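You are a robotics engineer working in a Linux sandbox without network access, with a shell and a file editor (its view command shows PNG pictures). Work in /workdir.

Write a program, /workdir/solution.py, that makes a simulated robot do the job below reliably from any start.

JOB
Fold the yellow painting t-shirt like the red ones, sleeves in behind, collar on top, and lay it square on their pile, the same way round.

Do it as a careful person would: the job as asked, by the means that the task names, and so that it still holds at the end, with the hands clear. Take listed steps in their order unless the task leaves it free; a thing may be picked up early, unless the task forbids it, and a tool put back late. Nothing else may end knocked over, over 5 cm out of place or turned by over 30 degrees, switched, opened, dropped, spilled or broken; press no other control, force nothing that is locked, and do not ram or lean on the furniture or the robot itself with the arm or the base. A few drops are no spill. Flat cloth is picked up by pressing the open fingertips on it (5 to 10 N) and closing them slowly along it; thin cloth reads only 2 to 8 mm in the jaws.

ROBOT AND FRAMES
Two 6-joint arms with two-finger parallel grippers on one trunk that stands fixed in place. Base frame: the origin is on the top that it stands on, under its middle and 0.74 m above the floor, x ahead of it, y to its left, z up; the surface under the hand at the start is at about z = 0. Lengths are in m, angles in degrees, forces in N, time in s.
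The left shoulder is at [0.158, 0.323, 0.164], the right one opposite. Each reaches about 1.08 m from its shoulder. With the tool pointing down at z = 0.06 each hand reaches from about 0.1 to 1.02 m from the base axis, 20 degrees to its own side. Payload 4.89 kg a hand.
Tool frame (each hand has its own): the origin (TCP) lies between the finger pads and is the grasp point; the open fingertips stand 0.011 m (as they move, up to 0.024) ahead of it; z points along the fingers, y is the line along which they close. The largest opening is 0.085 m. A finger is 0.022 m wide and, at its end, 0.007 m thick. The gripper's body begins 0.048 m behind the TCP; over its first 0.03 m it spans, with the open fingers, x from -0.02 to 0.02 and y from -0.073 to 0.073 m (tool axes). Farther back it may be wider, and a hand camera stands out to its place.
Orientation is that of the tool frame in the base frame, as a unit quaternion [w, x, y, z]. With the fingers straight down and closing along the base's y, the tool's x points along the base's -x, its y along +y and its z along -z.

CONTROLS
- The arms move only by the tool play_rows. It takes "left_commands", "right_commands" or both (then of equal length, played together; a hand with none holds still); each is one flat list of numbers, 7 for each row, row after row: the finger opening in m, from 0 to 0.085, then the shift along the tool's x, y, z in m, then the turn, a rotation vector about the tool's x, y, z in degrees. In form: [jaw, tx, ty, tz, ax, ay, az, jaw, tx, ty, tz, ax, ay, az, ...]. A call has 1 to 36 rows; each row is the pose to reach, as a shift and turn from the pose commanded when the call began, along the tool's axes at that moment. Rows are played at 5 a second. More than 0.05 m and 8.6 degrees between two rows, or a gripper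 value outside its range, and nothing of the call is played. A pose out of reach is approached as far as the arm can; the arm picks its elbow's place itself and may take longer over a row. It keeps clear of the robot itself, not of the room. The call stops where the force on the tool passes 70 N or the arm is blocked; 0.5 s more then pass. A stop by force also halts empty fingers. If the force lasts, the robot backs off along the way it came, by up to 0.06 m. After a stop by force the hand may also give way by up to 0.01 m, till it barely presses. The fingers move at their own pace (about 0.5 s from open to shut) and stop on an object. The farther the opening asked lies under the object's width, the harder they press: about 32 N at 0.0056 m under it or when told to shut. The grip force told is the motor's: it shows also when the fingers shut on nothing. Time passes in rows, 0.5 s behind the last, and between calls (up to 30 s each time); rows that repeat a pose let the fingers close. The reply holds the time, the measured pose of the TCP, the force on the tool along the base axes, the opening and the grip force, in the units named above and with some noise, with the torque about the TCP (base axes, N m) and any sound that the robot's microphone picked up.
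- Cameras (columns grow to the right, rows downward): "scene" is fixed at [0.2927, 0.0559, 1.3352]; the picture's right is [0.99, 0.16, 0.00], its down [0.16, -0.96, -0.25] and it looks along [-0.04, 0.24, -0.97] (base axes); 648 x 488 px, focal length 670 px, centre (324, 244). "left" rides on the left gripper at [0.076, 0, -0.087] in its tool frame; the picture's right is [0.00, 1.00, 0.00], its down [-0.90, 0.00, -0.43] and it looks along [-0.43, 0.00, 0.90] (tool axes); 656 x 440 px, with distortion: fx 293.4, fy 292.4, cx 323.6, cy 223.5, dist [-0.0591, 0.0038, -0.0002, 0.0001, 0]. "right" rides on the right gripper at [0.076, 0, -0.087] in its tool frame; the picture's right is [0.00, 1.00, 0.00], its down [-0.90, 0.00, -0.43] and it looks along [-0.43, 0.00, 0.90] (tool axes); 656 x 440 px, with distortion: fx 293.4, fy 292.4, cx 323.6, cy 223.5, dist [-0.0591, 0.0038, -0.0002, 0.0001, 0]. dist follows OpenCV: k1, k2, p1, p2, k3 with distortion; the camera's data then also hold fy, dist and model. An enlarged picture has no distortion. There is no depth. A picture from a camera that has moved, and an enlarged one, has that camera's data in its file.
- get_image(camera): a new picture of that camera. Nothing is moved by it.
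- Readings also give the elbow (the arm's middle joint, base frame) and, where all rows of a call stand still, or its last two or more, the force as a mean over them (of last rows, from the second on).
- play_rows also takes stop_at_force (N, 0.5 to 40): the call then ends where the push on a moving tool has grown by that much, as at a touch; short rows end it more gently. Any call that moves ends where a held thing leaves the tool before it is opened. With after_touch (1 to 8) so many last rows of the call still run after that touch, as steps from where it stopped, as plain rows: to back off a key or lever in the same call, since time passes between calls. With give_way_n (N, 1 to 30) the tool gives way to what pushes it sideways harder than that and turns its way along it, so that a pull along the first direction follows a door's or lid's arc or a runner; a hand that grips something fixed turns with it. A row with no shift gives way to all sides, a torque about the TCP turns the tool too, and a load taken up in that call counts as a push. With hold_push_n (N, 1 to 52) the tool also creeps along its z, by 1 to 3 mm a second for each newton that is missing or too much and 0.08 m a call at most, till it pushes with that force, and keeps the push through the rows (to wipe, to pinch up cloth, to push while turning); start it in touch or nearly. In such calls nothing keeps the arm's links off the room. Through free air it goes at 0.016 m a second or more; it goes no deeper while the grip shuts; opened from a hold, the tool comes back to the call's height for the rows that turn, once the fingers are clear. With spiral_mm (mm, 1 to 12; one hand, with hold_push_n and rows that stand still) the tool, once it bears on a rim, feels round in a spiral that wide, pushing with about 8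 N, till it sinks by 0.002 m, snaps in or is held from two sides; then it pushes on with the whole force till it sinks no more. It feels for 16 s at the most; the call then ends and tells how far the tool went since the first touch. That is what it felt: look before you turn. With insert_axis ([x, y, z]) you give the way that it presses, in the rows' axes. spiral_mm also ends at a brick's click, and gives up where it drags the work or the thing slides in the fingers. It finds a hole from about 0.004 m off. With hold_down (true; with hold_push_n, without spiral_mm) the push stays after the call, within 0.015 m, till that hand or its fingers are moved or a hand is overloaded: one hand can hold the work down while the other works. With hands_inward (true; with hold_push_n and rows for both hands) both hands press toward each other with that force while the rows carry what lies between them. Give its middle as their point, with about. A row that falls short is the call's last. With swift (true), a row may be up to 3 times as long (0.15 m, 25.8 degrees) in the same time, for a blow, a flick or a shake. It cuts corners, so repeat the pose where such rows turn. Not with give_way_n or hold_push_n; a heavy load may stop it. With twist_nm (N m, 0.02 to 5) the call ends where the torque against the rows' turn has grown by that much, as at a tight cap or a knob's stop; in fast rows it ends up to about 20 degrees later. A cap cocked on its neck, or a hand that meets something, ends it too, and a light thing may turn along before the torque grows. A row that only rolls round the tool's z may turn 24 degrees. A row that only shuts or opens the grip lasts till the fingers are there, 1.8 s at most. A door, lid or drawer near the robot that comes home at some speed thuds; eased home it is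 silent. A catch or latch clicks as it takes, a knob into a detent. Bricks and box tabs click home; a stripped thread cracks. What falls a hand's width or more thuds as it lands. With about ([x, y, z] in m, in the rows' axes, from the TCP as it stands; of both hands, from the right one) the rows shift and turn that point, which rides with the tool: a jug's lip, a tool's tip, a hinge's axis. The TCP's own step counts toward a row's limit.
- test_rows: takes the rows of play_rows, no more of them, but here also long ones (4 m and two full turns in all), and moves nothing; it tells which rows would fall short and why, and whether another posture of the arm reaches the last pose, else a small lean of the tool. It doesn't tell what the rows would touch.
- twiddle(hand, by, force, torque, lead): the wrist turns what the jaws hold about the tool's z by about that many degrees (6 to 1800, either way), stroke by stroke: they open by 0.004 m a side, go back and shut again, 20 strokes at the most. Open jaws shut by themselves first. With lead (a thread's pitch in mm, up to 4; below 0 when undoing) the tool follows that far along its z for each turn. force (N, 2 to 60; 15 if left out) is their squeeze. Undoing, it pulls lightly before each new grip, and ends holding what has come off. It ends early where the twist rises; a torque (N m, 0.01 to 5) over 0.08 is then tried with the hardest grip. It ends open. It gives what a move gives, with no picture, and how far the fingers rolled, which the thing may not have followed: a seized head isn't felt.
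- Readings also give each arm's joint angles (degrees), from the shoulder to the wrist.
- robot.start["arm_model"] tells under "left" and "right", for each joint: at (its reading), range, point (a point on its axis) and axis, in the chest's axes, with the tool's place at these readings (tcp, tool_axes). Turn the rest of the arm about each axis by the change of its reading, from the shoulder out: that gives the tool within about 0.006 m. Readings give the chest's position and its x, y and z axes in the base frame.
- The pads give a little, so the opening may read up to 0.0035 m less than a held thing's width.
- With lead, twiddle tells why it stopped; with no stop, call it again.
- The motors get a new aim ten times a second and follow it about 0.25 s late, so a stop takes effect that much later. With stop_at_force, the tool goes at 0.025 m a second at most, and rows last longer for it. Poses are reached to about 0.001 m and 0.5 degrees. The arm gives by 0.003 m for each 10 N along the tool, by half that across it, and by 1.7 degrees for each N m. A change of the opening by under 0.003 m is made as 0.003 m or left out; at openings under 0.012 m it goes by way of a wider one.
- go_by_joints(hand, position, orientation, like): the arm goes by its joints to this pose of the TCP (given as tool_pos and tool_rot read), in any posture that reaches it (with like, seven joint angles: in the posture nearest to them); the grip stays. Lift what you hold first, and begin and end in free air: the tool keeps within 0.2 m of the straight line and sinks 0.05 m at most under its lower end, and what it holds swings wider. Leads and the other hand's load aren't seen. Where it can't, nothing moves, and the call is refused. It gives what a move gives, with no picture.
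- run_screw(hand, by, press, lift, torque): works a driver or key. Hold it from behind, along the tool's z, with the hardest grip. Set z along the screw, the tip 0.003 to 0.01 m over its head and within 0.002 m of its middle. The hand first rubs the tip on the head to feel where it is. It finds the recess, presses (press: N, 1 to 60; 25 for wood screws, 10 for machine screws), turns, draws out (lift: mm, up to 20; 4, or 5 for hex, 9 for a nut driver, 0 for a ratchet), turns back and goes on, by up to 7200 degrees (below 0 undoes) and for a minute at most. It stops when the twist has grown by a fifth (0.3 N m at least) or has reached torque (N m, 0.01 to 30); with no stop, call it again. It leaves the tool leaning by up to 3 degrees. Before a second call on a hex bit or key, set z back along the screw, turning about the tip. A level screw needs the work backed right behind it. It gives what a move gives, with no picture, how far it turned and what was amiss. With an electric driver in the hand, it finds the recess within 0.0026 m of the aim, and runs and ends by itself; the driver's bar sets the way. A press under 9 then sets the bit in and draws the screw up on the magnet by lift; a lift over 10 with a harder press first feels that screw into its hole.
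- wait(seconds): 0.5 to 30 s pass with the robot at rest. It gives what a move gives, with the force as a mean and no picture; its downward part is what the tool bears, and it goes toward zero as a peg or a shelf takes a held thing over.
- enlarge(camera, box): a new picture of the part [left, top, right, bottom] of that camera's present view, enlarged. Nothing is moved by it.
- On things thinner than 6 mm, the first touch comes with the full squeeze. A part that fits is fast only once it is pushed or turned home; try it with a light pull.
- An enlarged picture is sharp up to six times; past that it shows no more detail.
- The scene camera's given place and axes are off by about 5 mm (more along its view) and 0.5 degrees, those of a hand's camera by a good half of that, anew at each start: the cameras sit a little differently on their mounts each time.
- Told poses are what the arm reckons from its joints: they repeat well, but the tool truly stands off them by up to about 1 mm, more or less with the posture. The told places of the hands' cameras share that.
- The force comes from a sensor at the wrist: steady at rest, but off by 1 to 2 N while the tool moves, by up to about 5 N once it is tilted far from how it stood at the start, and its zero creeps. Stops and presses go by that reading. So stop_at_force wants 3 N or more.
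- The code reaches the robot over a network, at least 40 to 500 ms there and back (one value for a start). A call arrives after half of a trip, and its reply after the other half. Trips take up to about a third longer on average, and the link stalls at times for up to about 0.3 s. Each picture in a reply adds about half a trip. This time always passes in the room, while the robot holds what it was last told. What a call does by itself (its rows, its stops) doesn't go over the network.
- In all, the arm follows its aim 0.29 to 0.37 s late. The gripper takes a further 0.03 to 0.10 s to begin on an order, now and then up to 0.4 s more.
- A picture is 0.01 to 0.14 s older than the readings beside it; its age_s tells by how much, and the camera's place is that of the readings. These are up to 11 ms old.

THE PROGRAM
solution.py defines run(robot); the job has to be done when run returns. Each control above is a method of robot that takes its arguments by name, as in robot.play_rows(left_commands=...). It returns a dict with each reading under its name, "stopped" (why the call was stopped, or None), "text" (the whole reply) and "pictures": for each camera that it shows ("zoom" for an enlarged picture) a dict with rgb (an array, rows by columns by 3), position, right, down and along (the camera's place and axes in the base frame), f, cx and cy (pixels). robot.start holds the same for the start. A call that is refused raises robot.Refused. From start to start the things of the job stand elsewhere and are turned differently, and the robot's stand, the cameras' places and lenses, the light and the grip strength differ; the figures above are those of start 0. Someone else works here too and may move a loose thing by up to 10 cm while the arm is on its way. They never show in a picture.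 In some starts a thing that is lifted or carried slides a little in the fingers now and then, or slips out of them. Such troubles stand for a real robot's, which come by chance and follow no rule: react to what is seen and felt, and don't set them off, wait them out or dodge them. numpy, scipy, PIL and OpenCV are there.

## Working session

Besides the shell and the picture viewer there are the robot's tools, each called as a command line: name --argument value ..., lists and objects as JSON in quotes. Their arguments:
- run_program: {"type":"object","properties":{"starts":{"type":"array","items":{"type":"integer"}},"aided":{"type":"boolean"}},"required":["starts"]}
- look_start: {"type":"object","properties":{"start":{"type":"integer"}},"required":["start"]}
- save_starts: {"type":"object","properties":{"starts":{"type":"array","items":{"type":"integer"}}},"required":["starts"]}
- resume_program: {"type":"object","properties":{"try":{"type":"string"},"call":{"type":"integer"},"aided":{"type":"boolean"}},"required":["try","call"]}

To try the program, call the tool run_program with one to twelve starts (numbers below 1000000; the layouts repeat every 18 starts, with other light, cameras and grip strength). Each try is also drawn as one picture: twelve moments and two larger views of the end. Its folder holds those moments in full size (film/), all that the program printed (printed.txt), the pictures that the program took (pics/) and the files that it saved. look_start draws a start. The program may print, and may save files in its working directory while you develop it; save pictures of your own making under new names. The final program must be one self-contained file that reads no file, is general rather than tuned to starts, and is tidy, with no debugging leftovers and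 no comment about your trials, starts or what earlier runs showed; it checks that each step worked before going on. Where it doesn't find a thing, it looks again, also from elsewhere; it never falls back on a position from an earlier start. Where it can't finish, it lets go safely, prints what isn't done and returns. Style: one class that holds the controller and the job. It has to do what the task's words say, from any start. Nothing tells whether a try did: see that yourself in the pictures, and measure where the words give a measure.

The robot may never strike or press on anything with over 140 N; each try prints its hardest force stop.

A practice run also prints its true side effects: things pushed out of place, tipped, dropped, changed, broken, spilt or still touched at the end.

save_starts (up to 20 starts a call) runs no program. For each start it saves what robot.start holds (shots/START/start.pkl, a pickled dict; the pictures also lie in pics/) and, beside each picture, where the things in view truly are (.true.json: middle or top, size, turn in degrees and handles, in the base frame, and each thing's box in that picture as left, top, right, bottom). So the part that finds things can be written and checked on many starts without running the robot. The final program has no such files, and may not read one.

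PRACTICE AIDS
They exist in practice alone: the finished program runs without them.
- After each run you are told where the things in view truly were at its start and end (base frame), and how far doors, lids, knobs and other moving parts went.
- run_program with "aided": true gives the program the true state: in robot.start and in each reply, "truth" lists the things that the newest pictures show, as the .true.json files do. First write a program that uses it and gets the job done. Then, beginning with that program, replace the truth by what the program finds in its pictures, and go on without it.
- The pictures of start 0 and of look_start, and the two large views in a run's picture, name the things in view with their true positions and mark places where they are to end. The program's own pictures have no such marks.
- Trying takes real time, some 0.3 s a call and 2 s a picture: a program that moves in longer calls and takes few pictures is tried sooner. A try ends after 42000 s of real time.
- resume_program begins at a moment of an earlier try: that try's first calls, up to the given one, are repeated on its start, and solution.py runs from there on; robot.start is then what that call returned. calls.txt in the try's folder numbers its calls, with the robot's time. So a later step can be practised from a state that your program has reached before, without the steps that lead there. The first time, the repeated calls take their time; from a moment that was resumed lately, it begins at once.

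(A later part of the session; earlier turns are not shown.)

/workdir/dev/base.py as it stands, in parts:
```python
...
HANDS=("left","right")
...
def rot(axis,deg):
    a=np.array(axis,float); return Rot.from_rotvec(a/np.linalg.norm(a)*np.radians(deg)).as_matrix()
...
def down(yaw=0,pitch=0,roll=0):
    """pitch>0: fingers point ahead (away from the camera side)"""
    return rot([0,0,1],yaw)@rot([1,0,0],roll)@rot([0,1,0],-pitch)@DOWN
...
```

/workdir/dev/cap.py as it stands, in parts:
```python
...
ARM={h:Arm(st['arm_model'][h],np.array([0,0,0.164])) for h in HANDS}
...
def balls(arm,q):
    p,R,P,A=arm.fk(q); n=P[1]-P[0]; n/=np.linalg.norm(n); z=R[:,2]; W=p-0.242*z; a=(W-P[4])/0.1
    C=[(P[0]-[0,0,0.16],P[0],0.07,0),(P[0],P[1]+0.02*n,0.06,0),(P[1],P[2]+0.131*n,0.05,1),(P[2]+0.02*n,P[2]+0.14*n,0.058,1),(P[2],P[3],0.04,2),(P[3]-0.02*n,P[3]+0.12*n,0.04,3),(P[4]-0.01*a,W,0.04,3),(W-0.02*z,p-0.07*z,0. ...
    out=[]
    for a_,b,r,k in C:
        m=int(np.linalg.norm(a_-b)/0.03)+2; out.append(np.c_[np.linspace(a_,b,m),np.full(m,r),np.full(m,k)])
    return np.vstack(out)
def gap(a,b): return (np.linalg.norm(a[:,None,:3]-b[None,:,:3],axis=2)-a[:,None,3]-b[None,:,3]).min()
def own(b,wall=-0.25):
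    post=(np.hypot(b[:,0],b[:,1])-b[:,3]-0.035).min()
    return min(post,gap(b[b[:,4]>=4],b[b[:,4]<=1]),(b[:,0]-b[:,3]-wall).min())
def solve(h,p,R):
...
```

View /tmp/m.png

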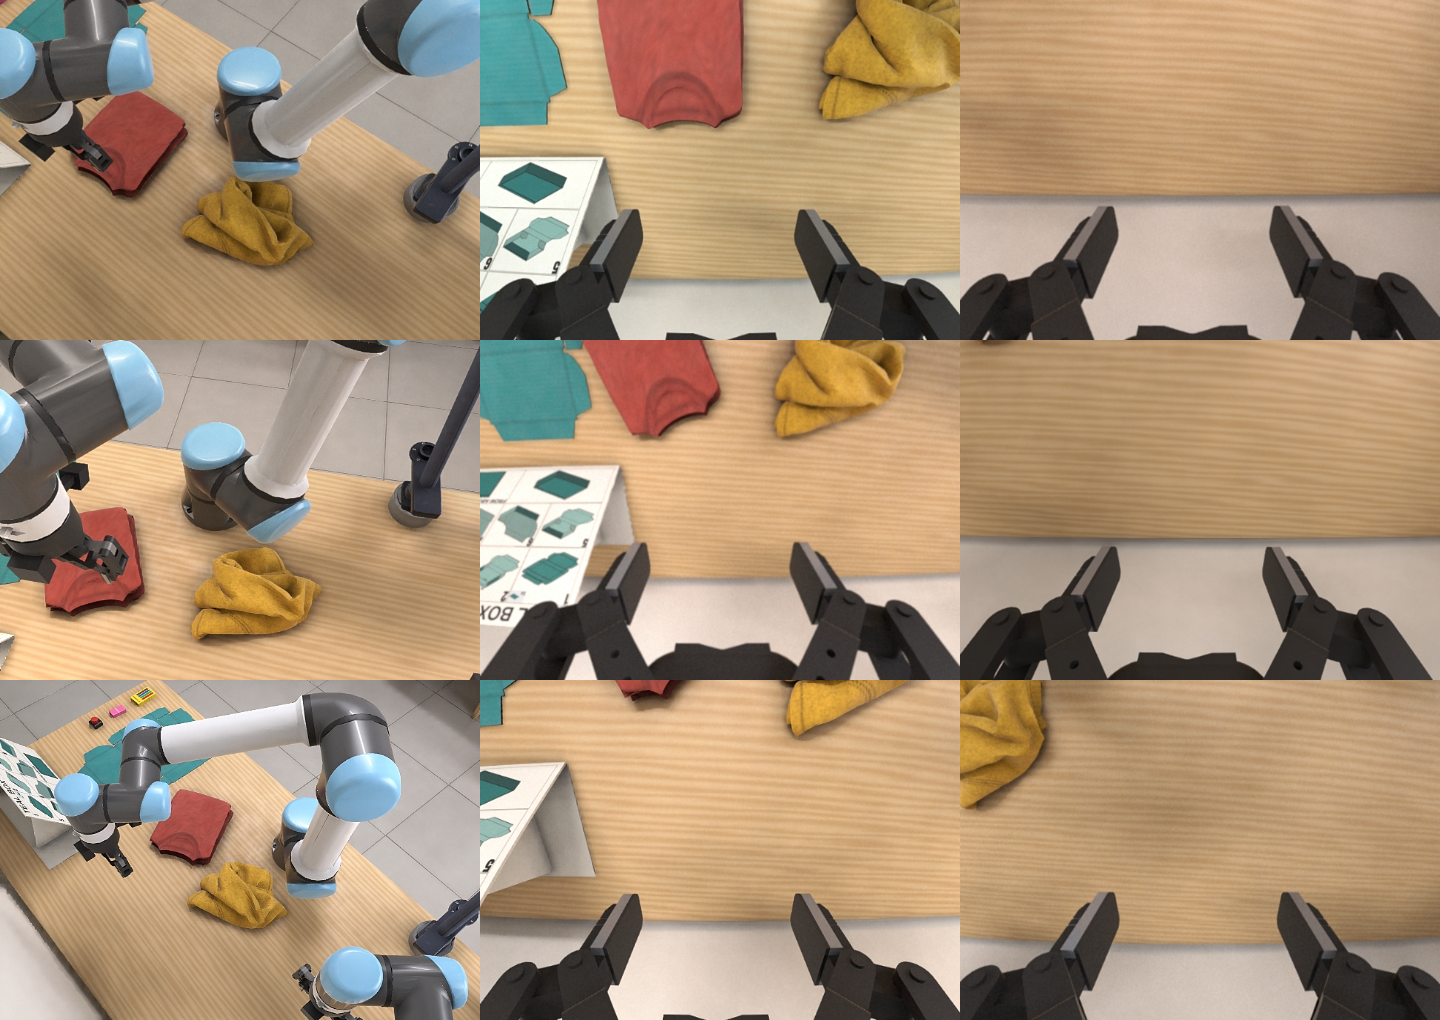

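```bash
cd /workdir; grep -h -E "stretch|up l|'d'| d |tip|laid|shut" runs/009_start0/log.txt | cut -c1-190; cat > /tmp/t.py <<'EOF'
exec(open('/workdir/dev/cap.py').read())
def tipR(h,S,Y): return rot([0,0,1],-2)@rot([1,0,0],-S*45)@down(Y)@rot([0,0,1],-S*90)
b={h:balls(ARM[h],solve(h,np.array(p),tipR(h,S,Y))) for h,p,S,Y in (('left',(0.34,0.536,0.298),1,0),('right',(0.331,0.325,0.30),-1,180))}
print('blocked gap',gap(b['left'],b['right']))
R=rot([1,0,0],18)@down(0); bb=balls(ARM['right'],solve('right',np.array([0.1246,-0.1065,0.038]),R)); print('post',(np.hypot(bb[:,0],bb[:,1])-bb[:,3]).min(),own(bb))
for i in range(18):
    m=pickle.load(open(f'/workdir/shots/{i}/start.pkl','rb'))['arm_model']
    for h in HANDS:
        P=np.array(m[h]['point']); t=np.array(m[h]['tcp'])
        if i<2: print(P[0],np.round([np.linalg.norm(P[1]-P[0]),np.linalg.norm(P[3]-P[1]),np.linalg.norm(P[4]-P[3]),np.linalg.norm(P[5]-P[4]),np.linalg.norm(P[6]-P[5]),np.linalg.norm(t-P[6])],4))
        assert abs(P[0][0]-0.06)<1e-3 and abs(abs(P[0][1])-0.42)<1e-3
EOF
python3 /tmp/t.py; ls runs/017_start0/pics | head -8; cat runs/017_start0/pics/*left.json | head -c 900
```

```text
[ 34.1|   2] tip [0.436 0.054] [0.43191631 0.02933579] [0.16334755 0.98656859] -99.4012536019362
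[ 42.2| 154] shut l: p[0.4308, 0.0268, 0.0268] F[0.5, 0.7, 5.4] w0.0023 g31.8 r: p[0.3219, -0.3309, 0.0361] F[-0.2, 1.4, 0.3] w0.0073 g15.8
[ 42.2| 157] d 0.376785721843056
[ 46.8| 230] up l: p[0.5006, 0.1883, 0.4184] F[0.2, 0.6, -1.0] w0.0023 g31.5 r: p[0.4994, -0.1887, 0.4193] F[-0.4, 0.4, -0.8] w0.0073 g14.7
[ 47.8| 241] stretch 0.397 l: p[0.5005, 0.1986, 0.4188] F[-0.2, 0.2, -1.4] w0.0023 g31.9 r: p[0.4997, -0.1982, 0.4198] F[-0.1, 0.4, -0.2] w0.0073 g14.8
[ 48.7| 252] stretch 0.417 l: p[0.5002, 0.208, 0.4187] F[-0.4, -0.5, -1.2] w0.0023 g31.7 r: p[0.4994, -0.2082, 0.4195] F[-0.1, 1.5, -0.5] w0.0073 g14.7
[ 49.7| 262] stretch 0.437 l: p[0.5004, 0.2183, 0.4182] F[-0.6, -0.9, -0.6] w0.0023 g32.0 r: p[0.4993, -0.2178, 0.4191] F[0.2, 1.9, -0.6] w0.0073 g15.1
[ 53.4| 316] laid l: p[0.1985, 0.2083, 0.0356] F[-0.3, -0.4, -0.9] w0.0023 g31.7 r: p[0.2003, -0.2116, 0.0348] F[0.4, 0.7, -0.3] w0.0073 g15.0
[ 58.3| 400] tip [0.49  0.076] [0.46595402 0.06915962] [0.96183927 0.27361509] -164.1205005119266
[ 72.4| 618] shut l: p[0.4648, 0.0669, 0.0265] F[0.2, 0.4, 5.0] w0.0047 g5.4 r: p[0.2004, -0.2116, 0.0348] F[0.1, 0.5, 0.1] w0.0073 g15.0
[ 76.5| 692] up l: p[0.5004, 0.1705, 0.4181] F[0.0, 0.0, -0.7] w0.0044 g4.1 r: p[0.4997, -0.1704, 0.4194] F[0.0, 0.2, -0.6] w0.0068 g14.7
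[ 77.5| 706] stretch 0.360 l: p[0.5009, 0.1804, 0.4186] F[0.3, -0.2, -1.3] w0.0044 g4.4 r: p[0.499, -0.1797, 0.4201] F[0.3, 0.7, -0.4] w0.0068 g14.3
[ 78.4| 722] stretch 0.380 l: p[0.5, 0.1899, 0.4186] F[0.1, -0.5, -0.2] w0.0044 g4.3 r: p[0.4995, -0.1898, 0.4197] F[0.4, 1.0, -0.3] w0.0068 g14.7
[ 79.4| 735] stretch 0.400 l: p[0.5009, 0.2, 0.4182] F[-0.5, -1.4, -0.9] w0.0044 g4.5 r: p[0.4994, -0.1995, 0.4194] F[0.4, 0.8, -0.2] w0.0068 g14.9
[ 80.3| 750] stretch 0.420 l: p[0.5, 0.2098, 0.418] F[0.7, -1.9, 0.0] w0.0044 g4.1 r: p[0.4999, -0.2094, 0.4194] F[-0.1, 2.7, -0.2] w0.0068 g15.2
[ 84.3| 819] laid l: p[0.1678, 0.1999, 0.036] F[-0.5, -1.2, -0.6] w0.0044 g3.9 r: p[0.1697, -0.2031, 0.0351] F[0.5, 0.8, 0.6] w0.0068 g14.9
blocked gap 0.07526073016609011
post 0.11774303719127671 0.07808866489911961
[0.06 0.42 0.  ] [0.138  0.4447 0.392  0.1269 0.1413 0.1421]
[ 0.06 -0.42  0.  ] [0.138  0.4448 0.3919 0.127  0.1414 0.142 ]
[0.06 0.42 0.  ] [0.138  0.4448 0.392  0.1269 0.1414 0.1421]
[ 0.06 -0.42  0.  ] [0.138  0.4448 0.3919 0.127  0.1414 0.142 ]
109_left.json
109_left.png
113_left.json
113_left.png
115_left.json
115_left.png
118_left.json
118_left.png
{"position": [0.439, 0.0002, 0.5197], "right": [-0.0063, 1.0, 0.0032], "down": [1.0, 0.0064, -0.0024], "along": [-0.0024, 0.0031, -1.0], "f": 293.4, "cx": 323.6, "cy": 223.5, "fy": 292.4, "dist": [-0.0591, 0.0038, -0.0002, 0.0001, 0], "model": "radial", "age_s": 0.048}{"position": [0.324, 0.5786, 0.1361], "right": [-0.996, 0.0896, 0.001], "down": [0.0839, 0.9368, -0.3397], "along": [-0.0314, -0.3382, -0.9406], "f": 293.4, "cx": 323.6, "cy": 223.5, "fy": 292.4, "dist": [-0.0591, 0.0038, -0.0002, 0.0001, 0], "model": "radial", "age_s": 0.023}{"position": [0.3076, 0.3929, 0.1406], "right": [-0.996, 0.0897, 0.0002], "down": [0.0843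, 0.9373, -0.3383], "along": [-0.0306, -0.337, -0.941], "f": 293.4, "cx": 323.6, "cy": 223.5, "fy": 292.4, "dist": [-0.0591, 0.0038, -0.0002, 0.0001, 0], "model": "radial", "age_s": 0.02}{"position": [0.3982, 0.151, 0.499], "right": [-0.0036, 1.0, 0.0025], "down": 
```

```bash
cd /workdir; ls; ls dev; wc -l dev/*.py; cat dev/base.py dev/vis.py
```

```text
dev
pics
runs
shots
solution.py
start0
base.py
cap.py
e1.py
e10.py
e11.py
e12.py
e13.py
e2.py
e3.py
e4.py
e5.py
e6.py
e7.py
e8.py
e9.py
feas.py
fit.py
geo.py
kin.py
last.sh
mk.sh
mock.py
mont.py
vis.py
  101 dev/base.py
   27 dev/cap.py
   12 dev/e1.py
   22 dev/e10.py
   39 dev/e11.py
   21 dev/e12.py
   44 dev/e13.py
   17 dev/e2.py
    6 dev/e3.py
   16 dev/e4.py
   27 dev/e5.py
   26 dev/e6.py
   42 dev/e7.py
   18 dev/e8.py
   25 dev/e9.py
   25 dev/feas.py
   29 dev/fit.py
   14 dev/geo.py
   95 dev/kin.py
   35 dev/mock.py
   14 dev/mont.py
   25 dev/vis.py
  680 total
import numpy as np, cv2, time, pickle
from scipy.spatial.transform import Rotation as Rot, Slerp
HANDS=("left","right")
def q2R(q): return Rot.from_quat([q[1],q[2],q[3],q[0]]).as_matrix()
def R2q(R):
    q=Rot.from_matrix(R).as_quat(); return [float(q[3]),float(q[0]),float(q[1]),float(q[2])]
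def rot(axis,deg):
    a=np.array(axis,float); return Rot.from_rotvec(a/np.linalg.norm(a)*np.radians(deg)).as_matrix()
DOWN=np.diag([-1.,1.,-1.])
def down(yaw=0,pitch=0,roll=0):
    """pitch>0: fingers point ahead (away from the camera side)"""
    return rot([0,0,1],yaw)@rot([1,0,0],roll)@rot([0,1,0],-pitch)@DOWN
class Base:
    def __init__(s,robot):
        s.r=robot; s.last=robot.start; s.n=0
        s.cmd={h:s.pose(h) for h in HANDS}
        s.jaw={h:(0.085 if s.last[h+'_width']>0.08 else 0.0 if s.last[h+'_width']<0.012 else s.last[h+'_width']) for h in HANDS}
        s.t0=time.time()
    def pose(s,h): return np.array(s.last[h+'_tool_pos'],float),q2R(s.last[h+'_tool_rot'])
    def log(s,*a): print('[%5.1f|%4.0f]'%(s.last['t'],time.time()-s.t0),*a,flush=True,file=open('log.txt','a'))
    def note(s,t=None):
        return ' | '.join(l for l in (t or s.last['text']).split('\n') if not l.startswith(('t:','left_','right_','chest','left joints','right joints')))
    def state(s,tag=''):
        s.log(tag,*[f"{h[0]}: p{s.last[h+'_tool_pos']} F{s.last[h+'_wrist_force']} w{s.last[h+'_width']} g{s.last[h+'_grasp_force']}" for h in HANDS])
    def truth(s):
        for t in s.last.get('truth',[]) or []:
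            if isinstance(t,dict) and 'paint' in t['name']: s.log('own',t['own_corners'],'neck',t['neck'],'open',t['lies_open'],'top',t['top_z']); return t
    def play(s,tracks,**kw):
        """tracks: hand -> list of (p,R,jaw)"""
        n=len(next(iter(tracks.values())))
        for i in range(0,n,36):
            args={}
            for h,tr in tracks.items():
                p0,R0=s.cmd[h]; rows=[]
                for p,R,j in tr[i:i+36]:
                    rows+=[float(j),*map(float,R0.T@(p-p0)),*map(float,np.degrees(Rot.from_matrix(R0.T@R).as_rotvec()))]
                args[h+'_commands']=rows
            s.last=s.r.play_rows(**args,**kw)
            for h,tr in tracks.items():
                p,R,j=tr[i:i+36][-1]; s.jaw[h]=j
                mp,mR=s.pose(h)
                off=np.linalg.norm(mp-p)>0.006 or Rot.from_matrix(mR.T@R).magnitude()>0.05
                s.cmd[h]=(mp,mR) if (s.last['stopped'] or off or 'hold_push_n' in kw or 'stop_at_force' in kw) else (p,R)
                if off and not kw: s.log('OFF',h,np.round(mp-p,3),s.note())
            if s.last['stopped']:
                s.log('stopped:',s.last['stopped'][:90]); return False
        return True
    def path(s,*ways,step=0.04,turn=7.5,hold=0,**kw):
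        """ways: dicts hand -> (p,R[,jaw])"""
        hs={h for w in ways for h in w}
        cur={h:(*s.cmd[h],s.jaw[h]) for h in hs}; tr={h:[] for h in hs}
        for w in ways:
            nxt={}
            for h in hs:
                g=list(w.get(h,()))+[None]*3
                nxt[h]=tuple(cur[h][k] if g[k] is None else np.array(g[k],float) for k in range(3))
            n=1
            for h in hs:
                n=max(n,np.linalg.norm(nxt[h][0]-cur[h][0])/step,np.degrees(Rot.from_matrix(cur[h][1].T@nxt[h][1]).magnitude())/turn)
            n=int(np.ceil(max(n,w.get('n',1)) if False else n))
            for h in hs:
                (p0,R0,j0),(p1,R1,j1)=cur[h],nxt[h]; rv=Rot.from_matrix(R0.T@R1).as_rotvec()
                for k in range(1,n+1):
                    u=k/n; tr[h].append((p0+(p1-p0)*u,R0@Rot.from_rotvec(rv*u).as_matrix(),float(j0+(j1-j0)*u)))
            cur=nxt
        for h in hs: tr[h]+=[tr[h][-1]]*hold
        return s.play(tr,**kw)
    def go(s,h,p=None,R=None,jaw=None,**kw): return s.path({h:(p,R,jaw)},**kw)
    def grip(s,hs,jaw,n=1,hold=1,**kw):
        if isinstance(hs,str): hs=[hs]
        return s.play({h:[(*s.cmd[h],s.jaw[h]+(jaw-s.jaw[h])*min(1,k/n)) for k in range(1,n+1+hold)] for h in hs},**kw)
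    def pic(s,cam,tag=''):
        s.last={**s.last,**s.r.get_image(camera=cam)}; p=s.last['pictures'][cam]; s.keep(p,tag or cam); return p
    def zoom(s,cam,box,tag=''):
        s.last={**s.last,**s.r.enlarge(camera=cam,box=[int(b) for b in box])}; p=s.last['pictures']['zoom']; s.keep(p,tag or 'zoom'); return p
    def keep(s,p,tag):
        s.n+=1; pickle.dump(dict(p,truth=s.last.get('truth')),open(f'p{s.n:02d}_{tag}.pkl','wb'))
    def pinch(s,h,xy,R,z=0.0,push=7,jaw=0.05,above=0.06):
        s.path({h:([xy[0],xy[1],z+above+0.04],R,jaw)},{h:([xy[0],xy[1],z+0.035],R,jaw)})
        s.go(h,[xy[0],xy[1],z-0.005],step=0.005,stop_at_force=4); s.state('touch')
        s.grip(h,0.0,n=10,hold=2,hold_push_n=push); s.state('shut')
    def lookat(s,h,cam,target,up=(0,0,1)):
        cam=np.array(cam,float); a=np.array(target,float)-cam; a/=np.linalg.norm(a)
        r=np.cross(a,up); r/=np.linalg.norm(r); d=np.cross(a,r)
        C=np.array([[0,1,0],[-0.9018,0,-0.4322],[-0.4322,0,0.9018]])
        R=np.stack([r,d,a],1)@C
        return cam-R@np.array([0.076,0,-0.087]),R
    def test(s,h,p,R):
        p0,R0=s.cmd[h]
        r=s.r.test_rows(**{h+'_commands':[s.jaw[h],*map(float,R0.T@(np.array(p)-p0)),*map(float,np.degrees(Rot.from_matrix(R0.T@R).as_rotvec()))]})
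        return r
    def over(s,h,x,y,z,yaw=0):
        """camera at x,y,z looking straight down"""
        R=down(yaw,-25.6); return np.array([x,y,z])-R@np.array([0.076,0,-0.087]),R
    def pinch2(s,goals,push=7,jaw=0.04,n=3,z=0.0):
        """goals: hand -> (xy,yaw)"""
        s.path({h:([*xy,z+0.09],down(a),jaw) for h,(xy,a) in goals.items()},{h:([*xy,z+0.04],down(a),jaw) for h,(xy,a) in goals.items()},step=0.05,turn=8.5)
        s.state('above')
        for h,(xy,a) in goals.items():
            s.go(h,[*xy,z+0.005],step=0.005,stop_at_force=4); s.state('touch')
        s.grip(list(goals),0.0,n=n,hold=0,hold_push_n=push); s.state('shut')
def project(p,X):
    d=np.asarray(X,float)-p['position']; z=d@p['along']
    z=np.where(z>1e-3,z,np.nan)
    x=d@p['right']/z; y=d@p['down']/z
    if p.get('dist') is not None:
        k1,k2,p1,p2,k3=p['dist']; r2=x*x+y*y; r2=np.where(r2<4,r2,np.nan); k=1+r2*(k1+r2*(k2+r2*k3))
        x,y=x*k+2*p1*x*y+p2*(r2+2*x*x),y*k+p1*(r2+2*y*y)+2*p2*x*y
    return np.stack([p['cx']+p['f']*x,p['cy']+p.get('fy',p['f'])*y],-1)
X0,X1,Y0,Y1,RES=-0.05,0.75,-0.6,0.6,0.002
def rect(p,z=0.005):
    X,Y=np.meshgrid(np.arange(X0,X1,RES),np.arange(Y0,Y1,RES),indexing='ij')
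    uv=np.nan_to_num(project(p,np.stack([X,Y,X*0+z],-1)),nan=-9).astype(np.float32)-0.5
    return cv2.remap(p['rgb'],uv[...,0],uv[...,1],cv2.INTER_LINEAR)
def ymask(im):
    f=cv2.GaussianBlur(im.astype(np.float32),(0,0),0.8)+4
    m=((np.log(f[...,1]/f[...,2])>0.58)&(f[...,0]>f[...,1])&(f[...,1]>25)).astype(np.uint8)
    m=cv2.morphologyEx(m,cv2.MORPH_CLOSE,np.ones((3,3),np.uint8))
    cs,_=cv2.findContours(m,cv2.RETR_EXTERNAL,cv2.CHAIN_APPROX_NONE)
    c=max(cs,key=cv2.contourArea); m=np.zeros_like(m); cv2.drawContours(m,[c],0,1,-1)
    return m,np.stack([X0+c[:,0,1]*RES,Y0+c[:,0,0]*RES],1)
def inset(m,tip,r=0.045,by=0.025):
    P=np.argwhere(m)*RES+[X0,Y0]; q=P[np.linalg.norm(P-tip,axis=1)<r].mean(0); u=(tip-q)/np.linalg.norm(tip-q)
    return tip-u*by,u
def yaw_out(u): return np.degrees(np.arctan2(-u[1],-u[0]))
def near(a,c): return (a-c+180)%360-180+c
```

```bash
cd /workdir; cat dev/kin.py dev/fit.py
```

```text
class Arm:
    """Kinematics of one arm, from the description that the robot gives of itself."""
    def __init__(s,model,chest):
        k=[0,1,3,4,5,6]
        s.at=np.array(model['at'])[k]; s.range=np.array(model['range'])[k]
        s.pt=np.array(model['point'])[k]+chest; s.ax=np.array(model['axis'])[k]; s.ax/=np.linalg.norm(s.ax,axis=1)[:,None]
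        s.tcp=np.array(model['tcp'])+chest; s.R=Rot.from_matrix(np.array(model['tool_axes']).T).as_matrix()
    def fk(s,q):
        R=np.eye(3); t=np.zeros(3); P=[]; A=[]
        for p,a,d in zip(s.pt,s.ax,np.radians(q-s.at)):
            P.append(R@p+t); A.append(R@a)
            Q=cv2.Rodrigues(a*d)[0]; t=t+R@(p-Q@p); R=R@Q
        return R@s.tcp+t,R@s.R,np.array(P),np.array(A)
    def ik(s,p,R,q):
        q=np.array(q,float)
        for _ in range(40):
            p1,R1,P,A=s.fk(q); e=np.r_[p-p1,0.3*cv2.Rodrigues(R@R1.T)[0].ravel()]
            if np.linalg.norm(e)<2e-4: return q
            J=np.vstack([np.cross(A,p1-P).T,0.3*A.T]); dq=J.T@np.linalg.solve(J@J.T+1e-5*np.eye(6),e)
            q+=np.degrees(dq*min(1,0.4/np.abs(dq).max()))
        return None
    def rear(s,q):
        _,_,P,A=s.fk(q); n=P[1]-P[0]; n/=np.linalg.norm(n)
        return min(P[2][0]-0.06*n[0],P[2][0]+0.2*n[0])-0.06*np.sqrt(1-n[0]**2)
class Dev(Base):
    def __init__(s,robot):
        Base.__init__(s,robot)
        m=robot.start.get('arm_model') or pickle.load(open('/workdir/shots/0/start.pkl','rb'))['arm_model']
        s.arm={h:Arm(m[h],np.array([0,0,0.164])) for h in HANDS}
    def q(s,h): return np.array(s.last[h+'_joint angles'])[[0,1,3,4,5,6]]
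    def play(s,tracks,**kw):
        out={}
        for h,tr in tracks.items():
            q=s.q(h); need=[]
            for p,R,j in tr:
                for pitch in range(0,60,2):
                    q1=s.arm[h].ik(p,rot([0,1,0],pitch)@R,q)
                    if q1 is None: raise Exception(f'{h} out of reach at {p}')
                    if s.arm[h].rear(q1)>-0.222: break
                else: raise Exception(f'{h} near wall at {p}')
                q=q1; need.append(pitch)
            k=np.arange(len(tr)); need=[max(np.array(need)-4*abs(k-i)) for i in k]
            out[h]=[(*s.cmd[h],s.jaw[h])]+[(p,rot([0,1,0],a)@R,j) for (p,R,j),a in zip(tr,need)]
        tracks={h:[] for h in out}; f=3 if kw.get('swift') else 1
        for i in range(1,len(tr)+1):
            n=int(np.ceil(max(1,*[max(np.linalg.norm(o[i][0]-o[i-1][0])/0.0495/f,np.degrees(Rot.from_matrix(o[i-1][1].T@o[i][1]).magnitude())/8.55/f) for o in out.values()])))
            for h,o in out.items():
                (p0,R0,j0),(p1,R1,j1)=o[i-1],o[i]; rv=Rot.from_matrix(R0.T@R1).as_rotvec()
                tracks[h]+=[(p0+(p1-p0)*k/n,R0@Rot.from_rotvec(rv*k/n).as_matrix(),j1) for k in range(1,n+1)]
        ok=Base.play(s,tracks,**kw)
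        if not ok and 'stop_at_force' not in kw and 'blocked' in s.last['stopped']: raise Exception(s.last['stopped'])
        return ok
    def lean(s,h,p,yaw):
        for pitch in range(0,-61,-5):
            R=rot([0,1,0],-pitch)@down(yaw); q=s.arm[h].ik(np.array(p,float),R,s.q(h))
            if q is not None and s.arm[h].rear(q)>-0.205: break
        return np.array(p,float),R
    def both(s,x,z,d,y=0): return {'left':s.lean('left',[x,y+d/2,z],-90),'right':s.lean('right',[x,y-d/2,z],90)}
    def fast(s,*w,**kw): return s.path(*w,step=0.049,turn=8.5,**kw)
    def pinch3(s,goals,jaw=0.04,zp=0.0245,n=7):
        """press by position, shut in rows that move a little"""
        s.fast({h:s.lean(h,[*xy,0.10],a)+(jaw,) for h,(xy,a) in goals.items()},{h:([*xy,0.045],down(a),jaw) for h,(xy,a) in goals.items()},hold=1)
        s.path({h:([*xy,zp-0.002],) for h,(xy,a) in goals.items()},step=0.012); s.state('press')
        s.play({h:[(np.array([*xy,zp-0.002+0.003*min(k,n)/n]),down(a),jaw*max(0,1-k/n)) for k in range(1,n+1)] for h,(xy,a) in goals.items()}); s.state('shut')
    def yaw(s,h): R=s.cmd[h][1]; return np.degrees(np.arctan2(-R[0,1],R[1,1]))
    def up(s,h,dz): return s.lean(h,s.cmd[h][0]+[0,0,dz],s.yaw(h))
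    def pinch4(s,goals,jaw=0.04,zp=0.0245):
        s.fast({h:s.lean(h,[*xy,0.10],a)+(jaw,) for h,(xy,a) in goals.items()},{h:([*xy,0.045],down(a),jaw) for h,(xy,a) in goals.items()},{h:([*xy,0.034],) for h,(xy,a) in goals.items()},{h:([*xy,zp-0.002],) for h,(xy,a) in goals.items()},hold=1)
        s.state('press')
        js=list(np.arange(jaw-0.007,0.0115,-0.007))+[0,0]
        s.play({h:[(np.array([*xy,zp-0.002+0.003*(k+1)/len(js)]),down(a),j) for k,j in enumerate(js)] for h,(xy,a) in goals.items()}); s.state('shut')
    def survey(s,tag,x=0.46):
        s.fast({h:s.lean(h,[*s.cmd[h][0][:2],max(0.12,s.cmd[h][0][2])],s.yaw(h)) for h in HANDS},{'left':s.over('left',x,0.0,0.5),'right':([0.42,-0.42,0.2],down(70))})
        p=s.pic('left',tag); t=s.truth(); s.zoom('left',[150,10,500,270],tag+'z'); return p,t
    def let(s,away,jaw=0.04):
        s.play({h:[(s.cmd[h][0]+np.array([*(np.array(u)*a),b]),s.cmd[h][1],jaw) for a,b in((0,0.001),(0,0.002),(0,0.003),(0.01,0.012),(0.025,0.035),(0.03,0.07))] for h,u in away.items()})
    def arc(s,h,to,rise,zend=0.04):
        a=s.cmd[h][0]; b=np.array([*to,zend]); y=s.yaw(h)
        return [{h:s.lean(h,a+(b-a)*u+[0,0,rise*v],y)} for u,v in((0.1,0.35),(0.3,0.8),(0.5,1),(0.7,0.8),(0.9,0.35),(1,0))]
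    def pinch5(s,goals,jaw=0.04,zp=0.0245,shift=0.009):
        """goals: hand -> (xy, R, inward direction)"""
        s.fast({h:([*xy,0.10],R,jaw) for h,(xy,R,u) in goals.items()},{h:([*xy,0.045],) for h,(xy,R,u) in goals.items()},{h:([*xy,0.033],) for h,(xy,R,u) in goals.items()},{h:([*xy,zp-0.002],) for h,(xy,R,u) in goals.items()})
        s.state('press')
        js=list(np.arange(jaw-0.007,0.0115,-0.007))+[0,0]; n=len(js)
        s.play({h:[(np.array([*(xy+u*shift*(k+1)/n),zp-0.002+0.003*(k+1)/n]),s.cmd[h][1],j) for k,j in enumerate(js)] for h,(xy,R,u) in goals.items()}); s.state('shut')
    def arc2(s,goals,zend=0.04):
        """goals: hand -> (to, rise, R)"""
        out=[]
        for u,v in((0.08,0.35),(0.28,0.8),(0.5,1),(0.72,0.8),(0.92,0.35),(1,0)):
            w={}
            for h,(to,rise,R) in goals.items():
                a,R0=s.cmd[h]; b=np.array([*to,zend])
                w[h]=(a+(b-a)*u+[0,0,rise*v],R0@Rot.from_rotvec(Rot.from_matrix(R0.T@R).as_rotvec()*u).as_matrix())
            out.append(w)
        return out
from scipy.spatial import cKDTree
from scipy.optimize import least_squares
def seg(a,b,n): return np.linspace(a,b,n)
HALF=np.vstack([seg((0,0.01),(0,0.14),8),seg((0.02,0.1515),(0.21,0.1515),12),seg((0.378,0.13),(0.415,0.06),7),seg((0.419,0.03),(0.415,0.01),2)])
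BODY=np.vstack([HALF,HALF*[1,-1]])
def frame(x):
    return np.array(x[:2]),np.array([[np.cos(x[2]),np.sin(x[2])],[-np.sin(x[2]),np.cos(x[2])]])
def fit(c,x0,T=BODY):
    tree=cKDTree(c)
    def res(x): o,A=frame(x); return tree.query(o+T@A)[0]
    x=np.array(x0,float)
    for f in (0.03,0.006): x=least_squares(res,x,loss='cauchy',f_scale=f,diff_step=None,x_scale=[1,1,4]).x
    return x,res(x)
class Dev2(Dev):
    def ok(s,*ways):
        args={}
        for h in {h for w in ways for h in w}:
            p0,R0=s.cmd[h]; p,R=p0,R0; rows=[]
            for w in ways:
                g=list(w.get(h,()))+[None]*2
                p=p if g[0] is None else np.array(g[0],float); R=R if g[1] is None else g[1]
                rows+=[float(s.jaw[h]),*map(float,R0.T@(p-p0)),*map(float,np.degrees(Rot.from_matrix(R0.T@R).as_rotvec()))]
            args[h+'_commands']=rows
        t=s.r.test_rows(**args)['text']
        if 'short' in t: s.log('test:',t[:200])
        return 'short' not in t
    def look(s,tag):
        s.fast({h:s.lean(h,[max(0.25,s.cmd[h][0][0]),s.cmd[h][0][1],max(0.14,s.cmd[h][0][2])],s.yaw(h)) for h in HANDS},{'left':([0.45,0.2,0.25],down(-90)),'right':([0.42,-0.25,0.2],down(90))},{'left':s.over('left',0.44,0.0,0.52)+(0.085,),'right':([0.42,-0.42,0.2],down(90))})
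        p=s.pic('left',tag); s.truth(); s.zoom('left',[160,10,490,310],tag+'z'); return ymask(rect(p,0.008))[1]
```

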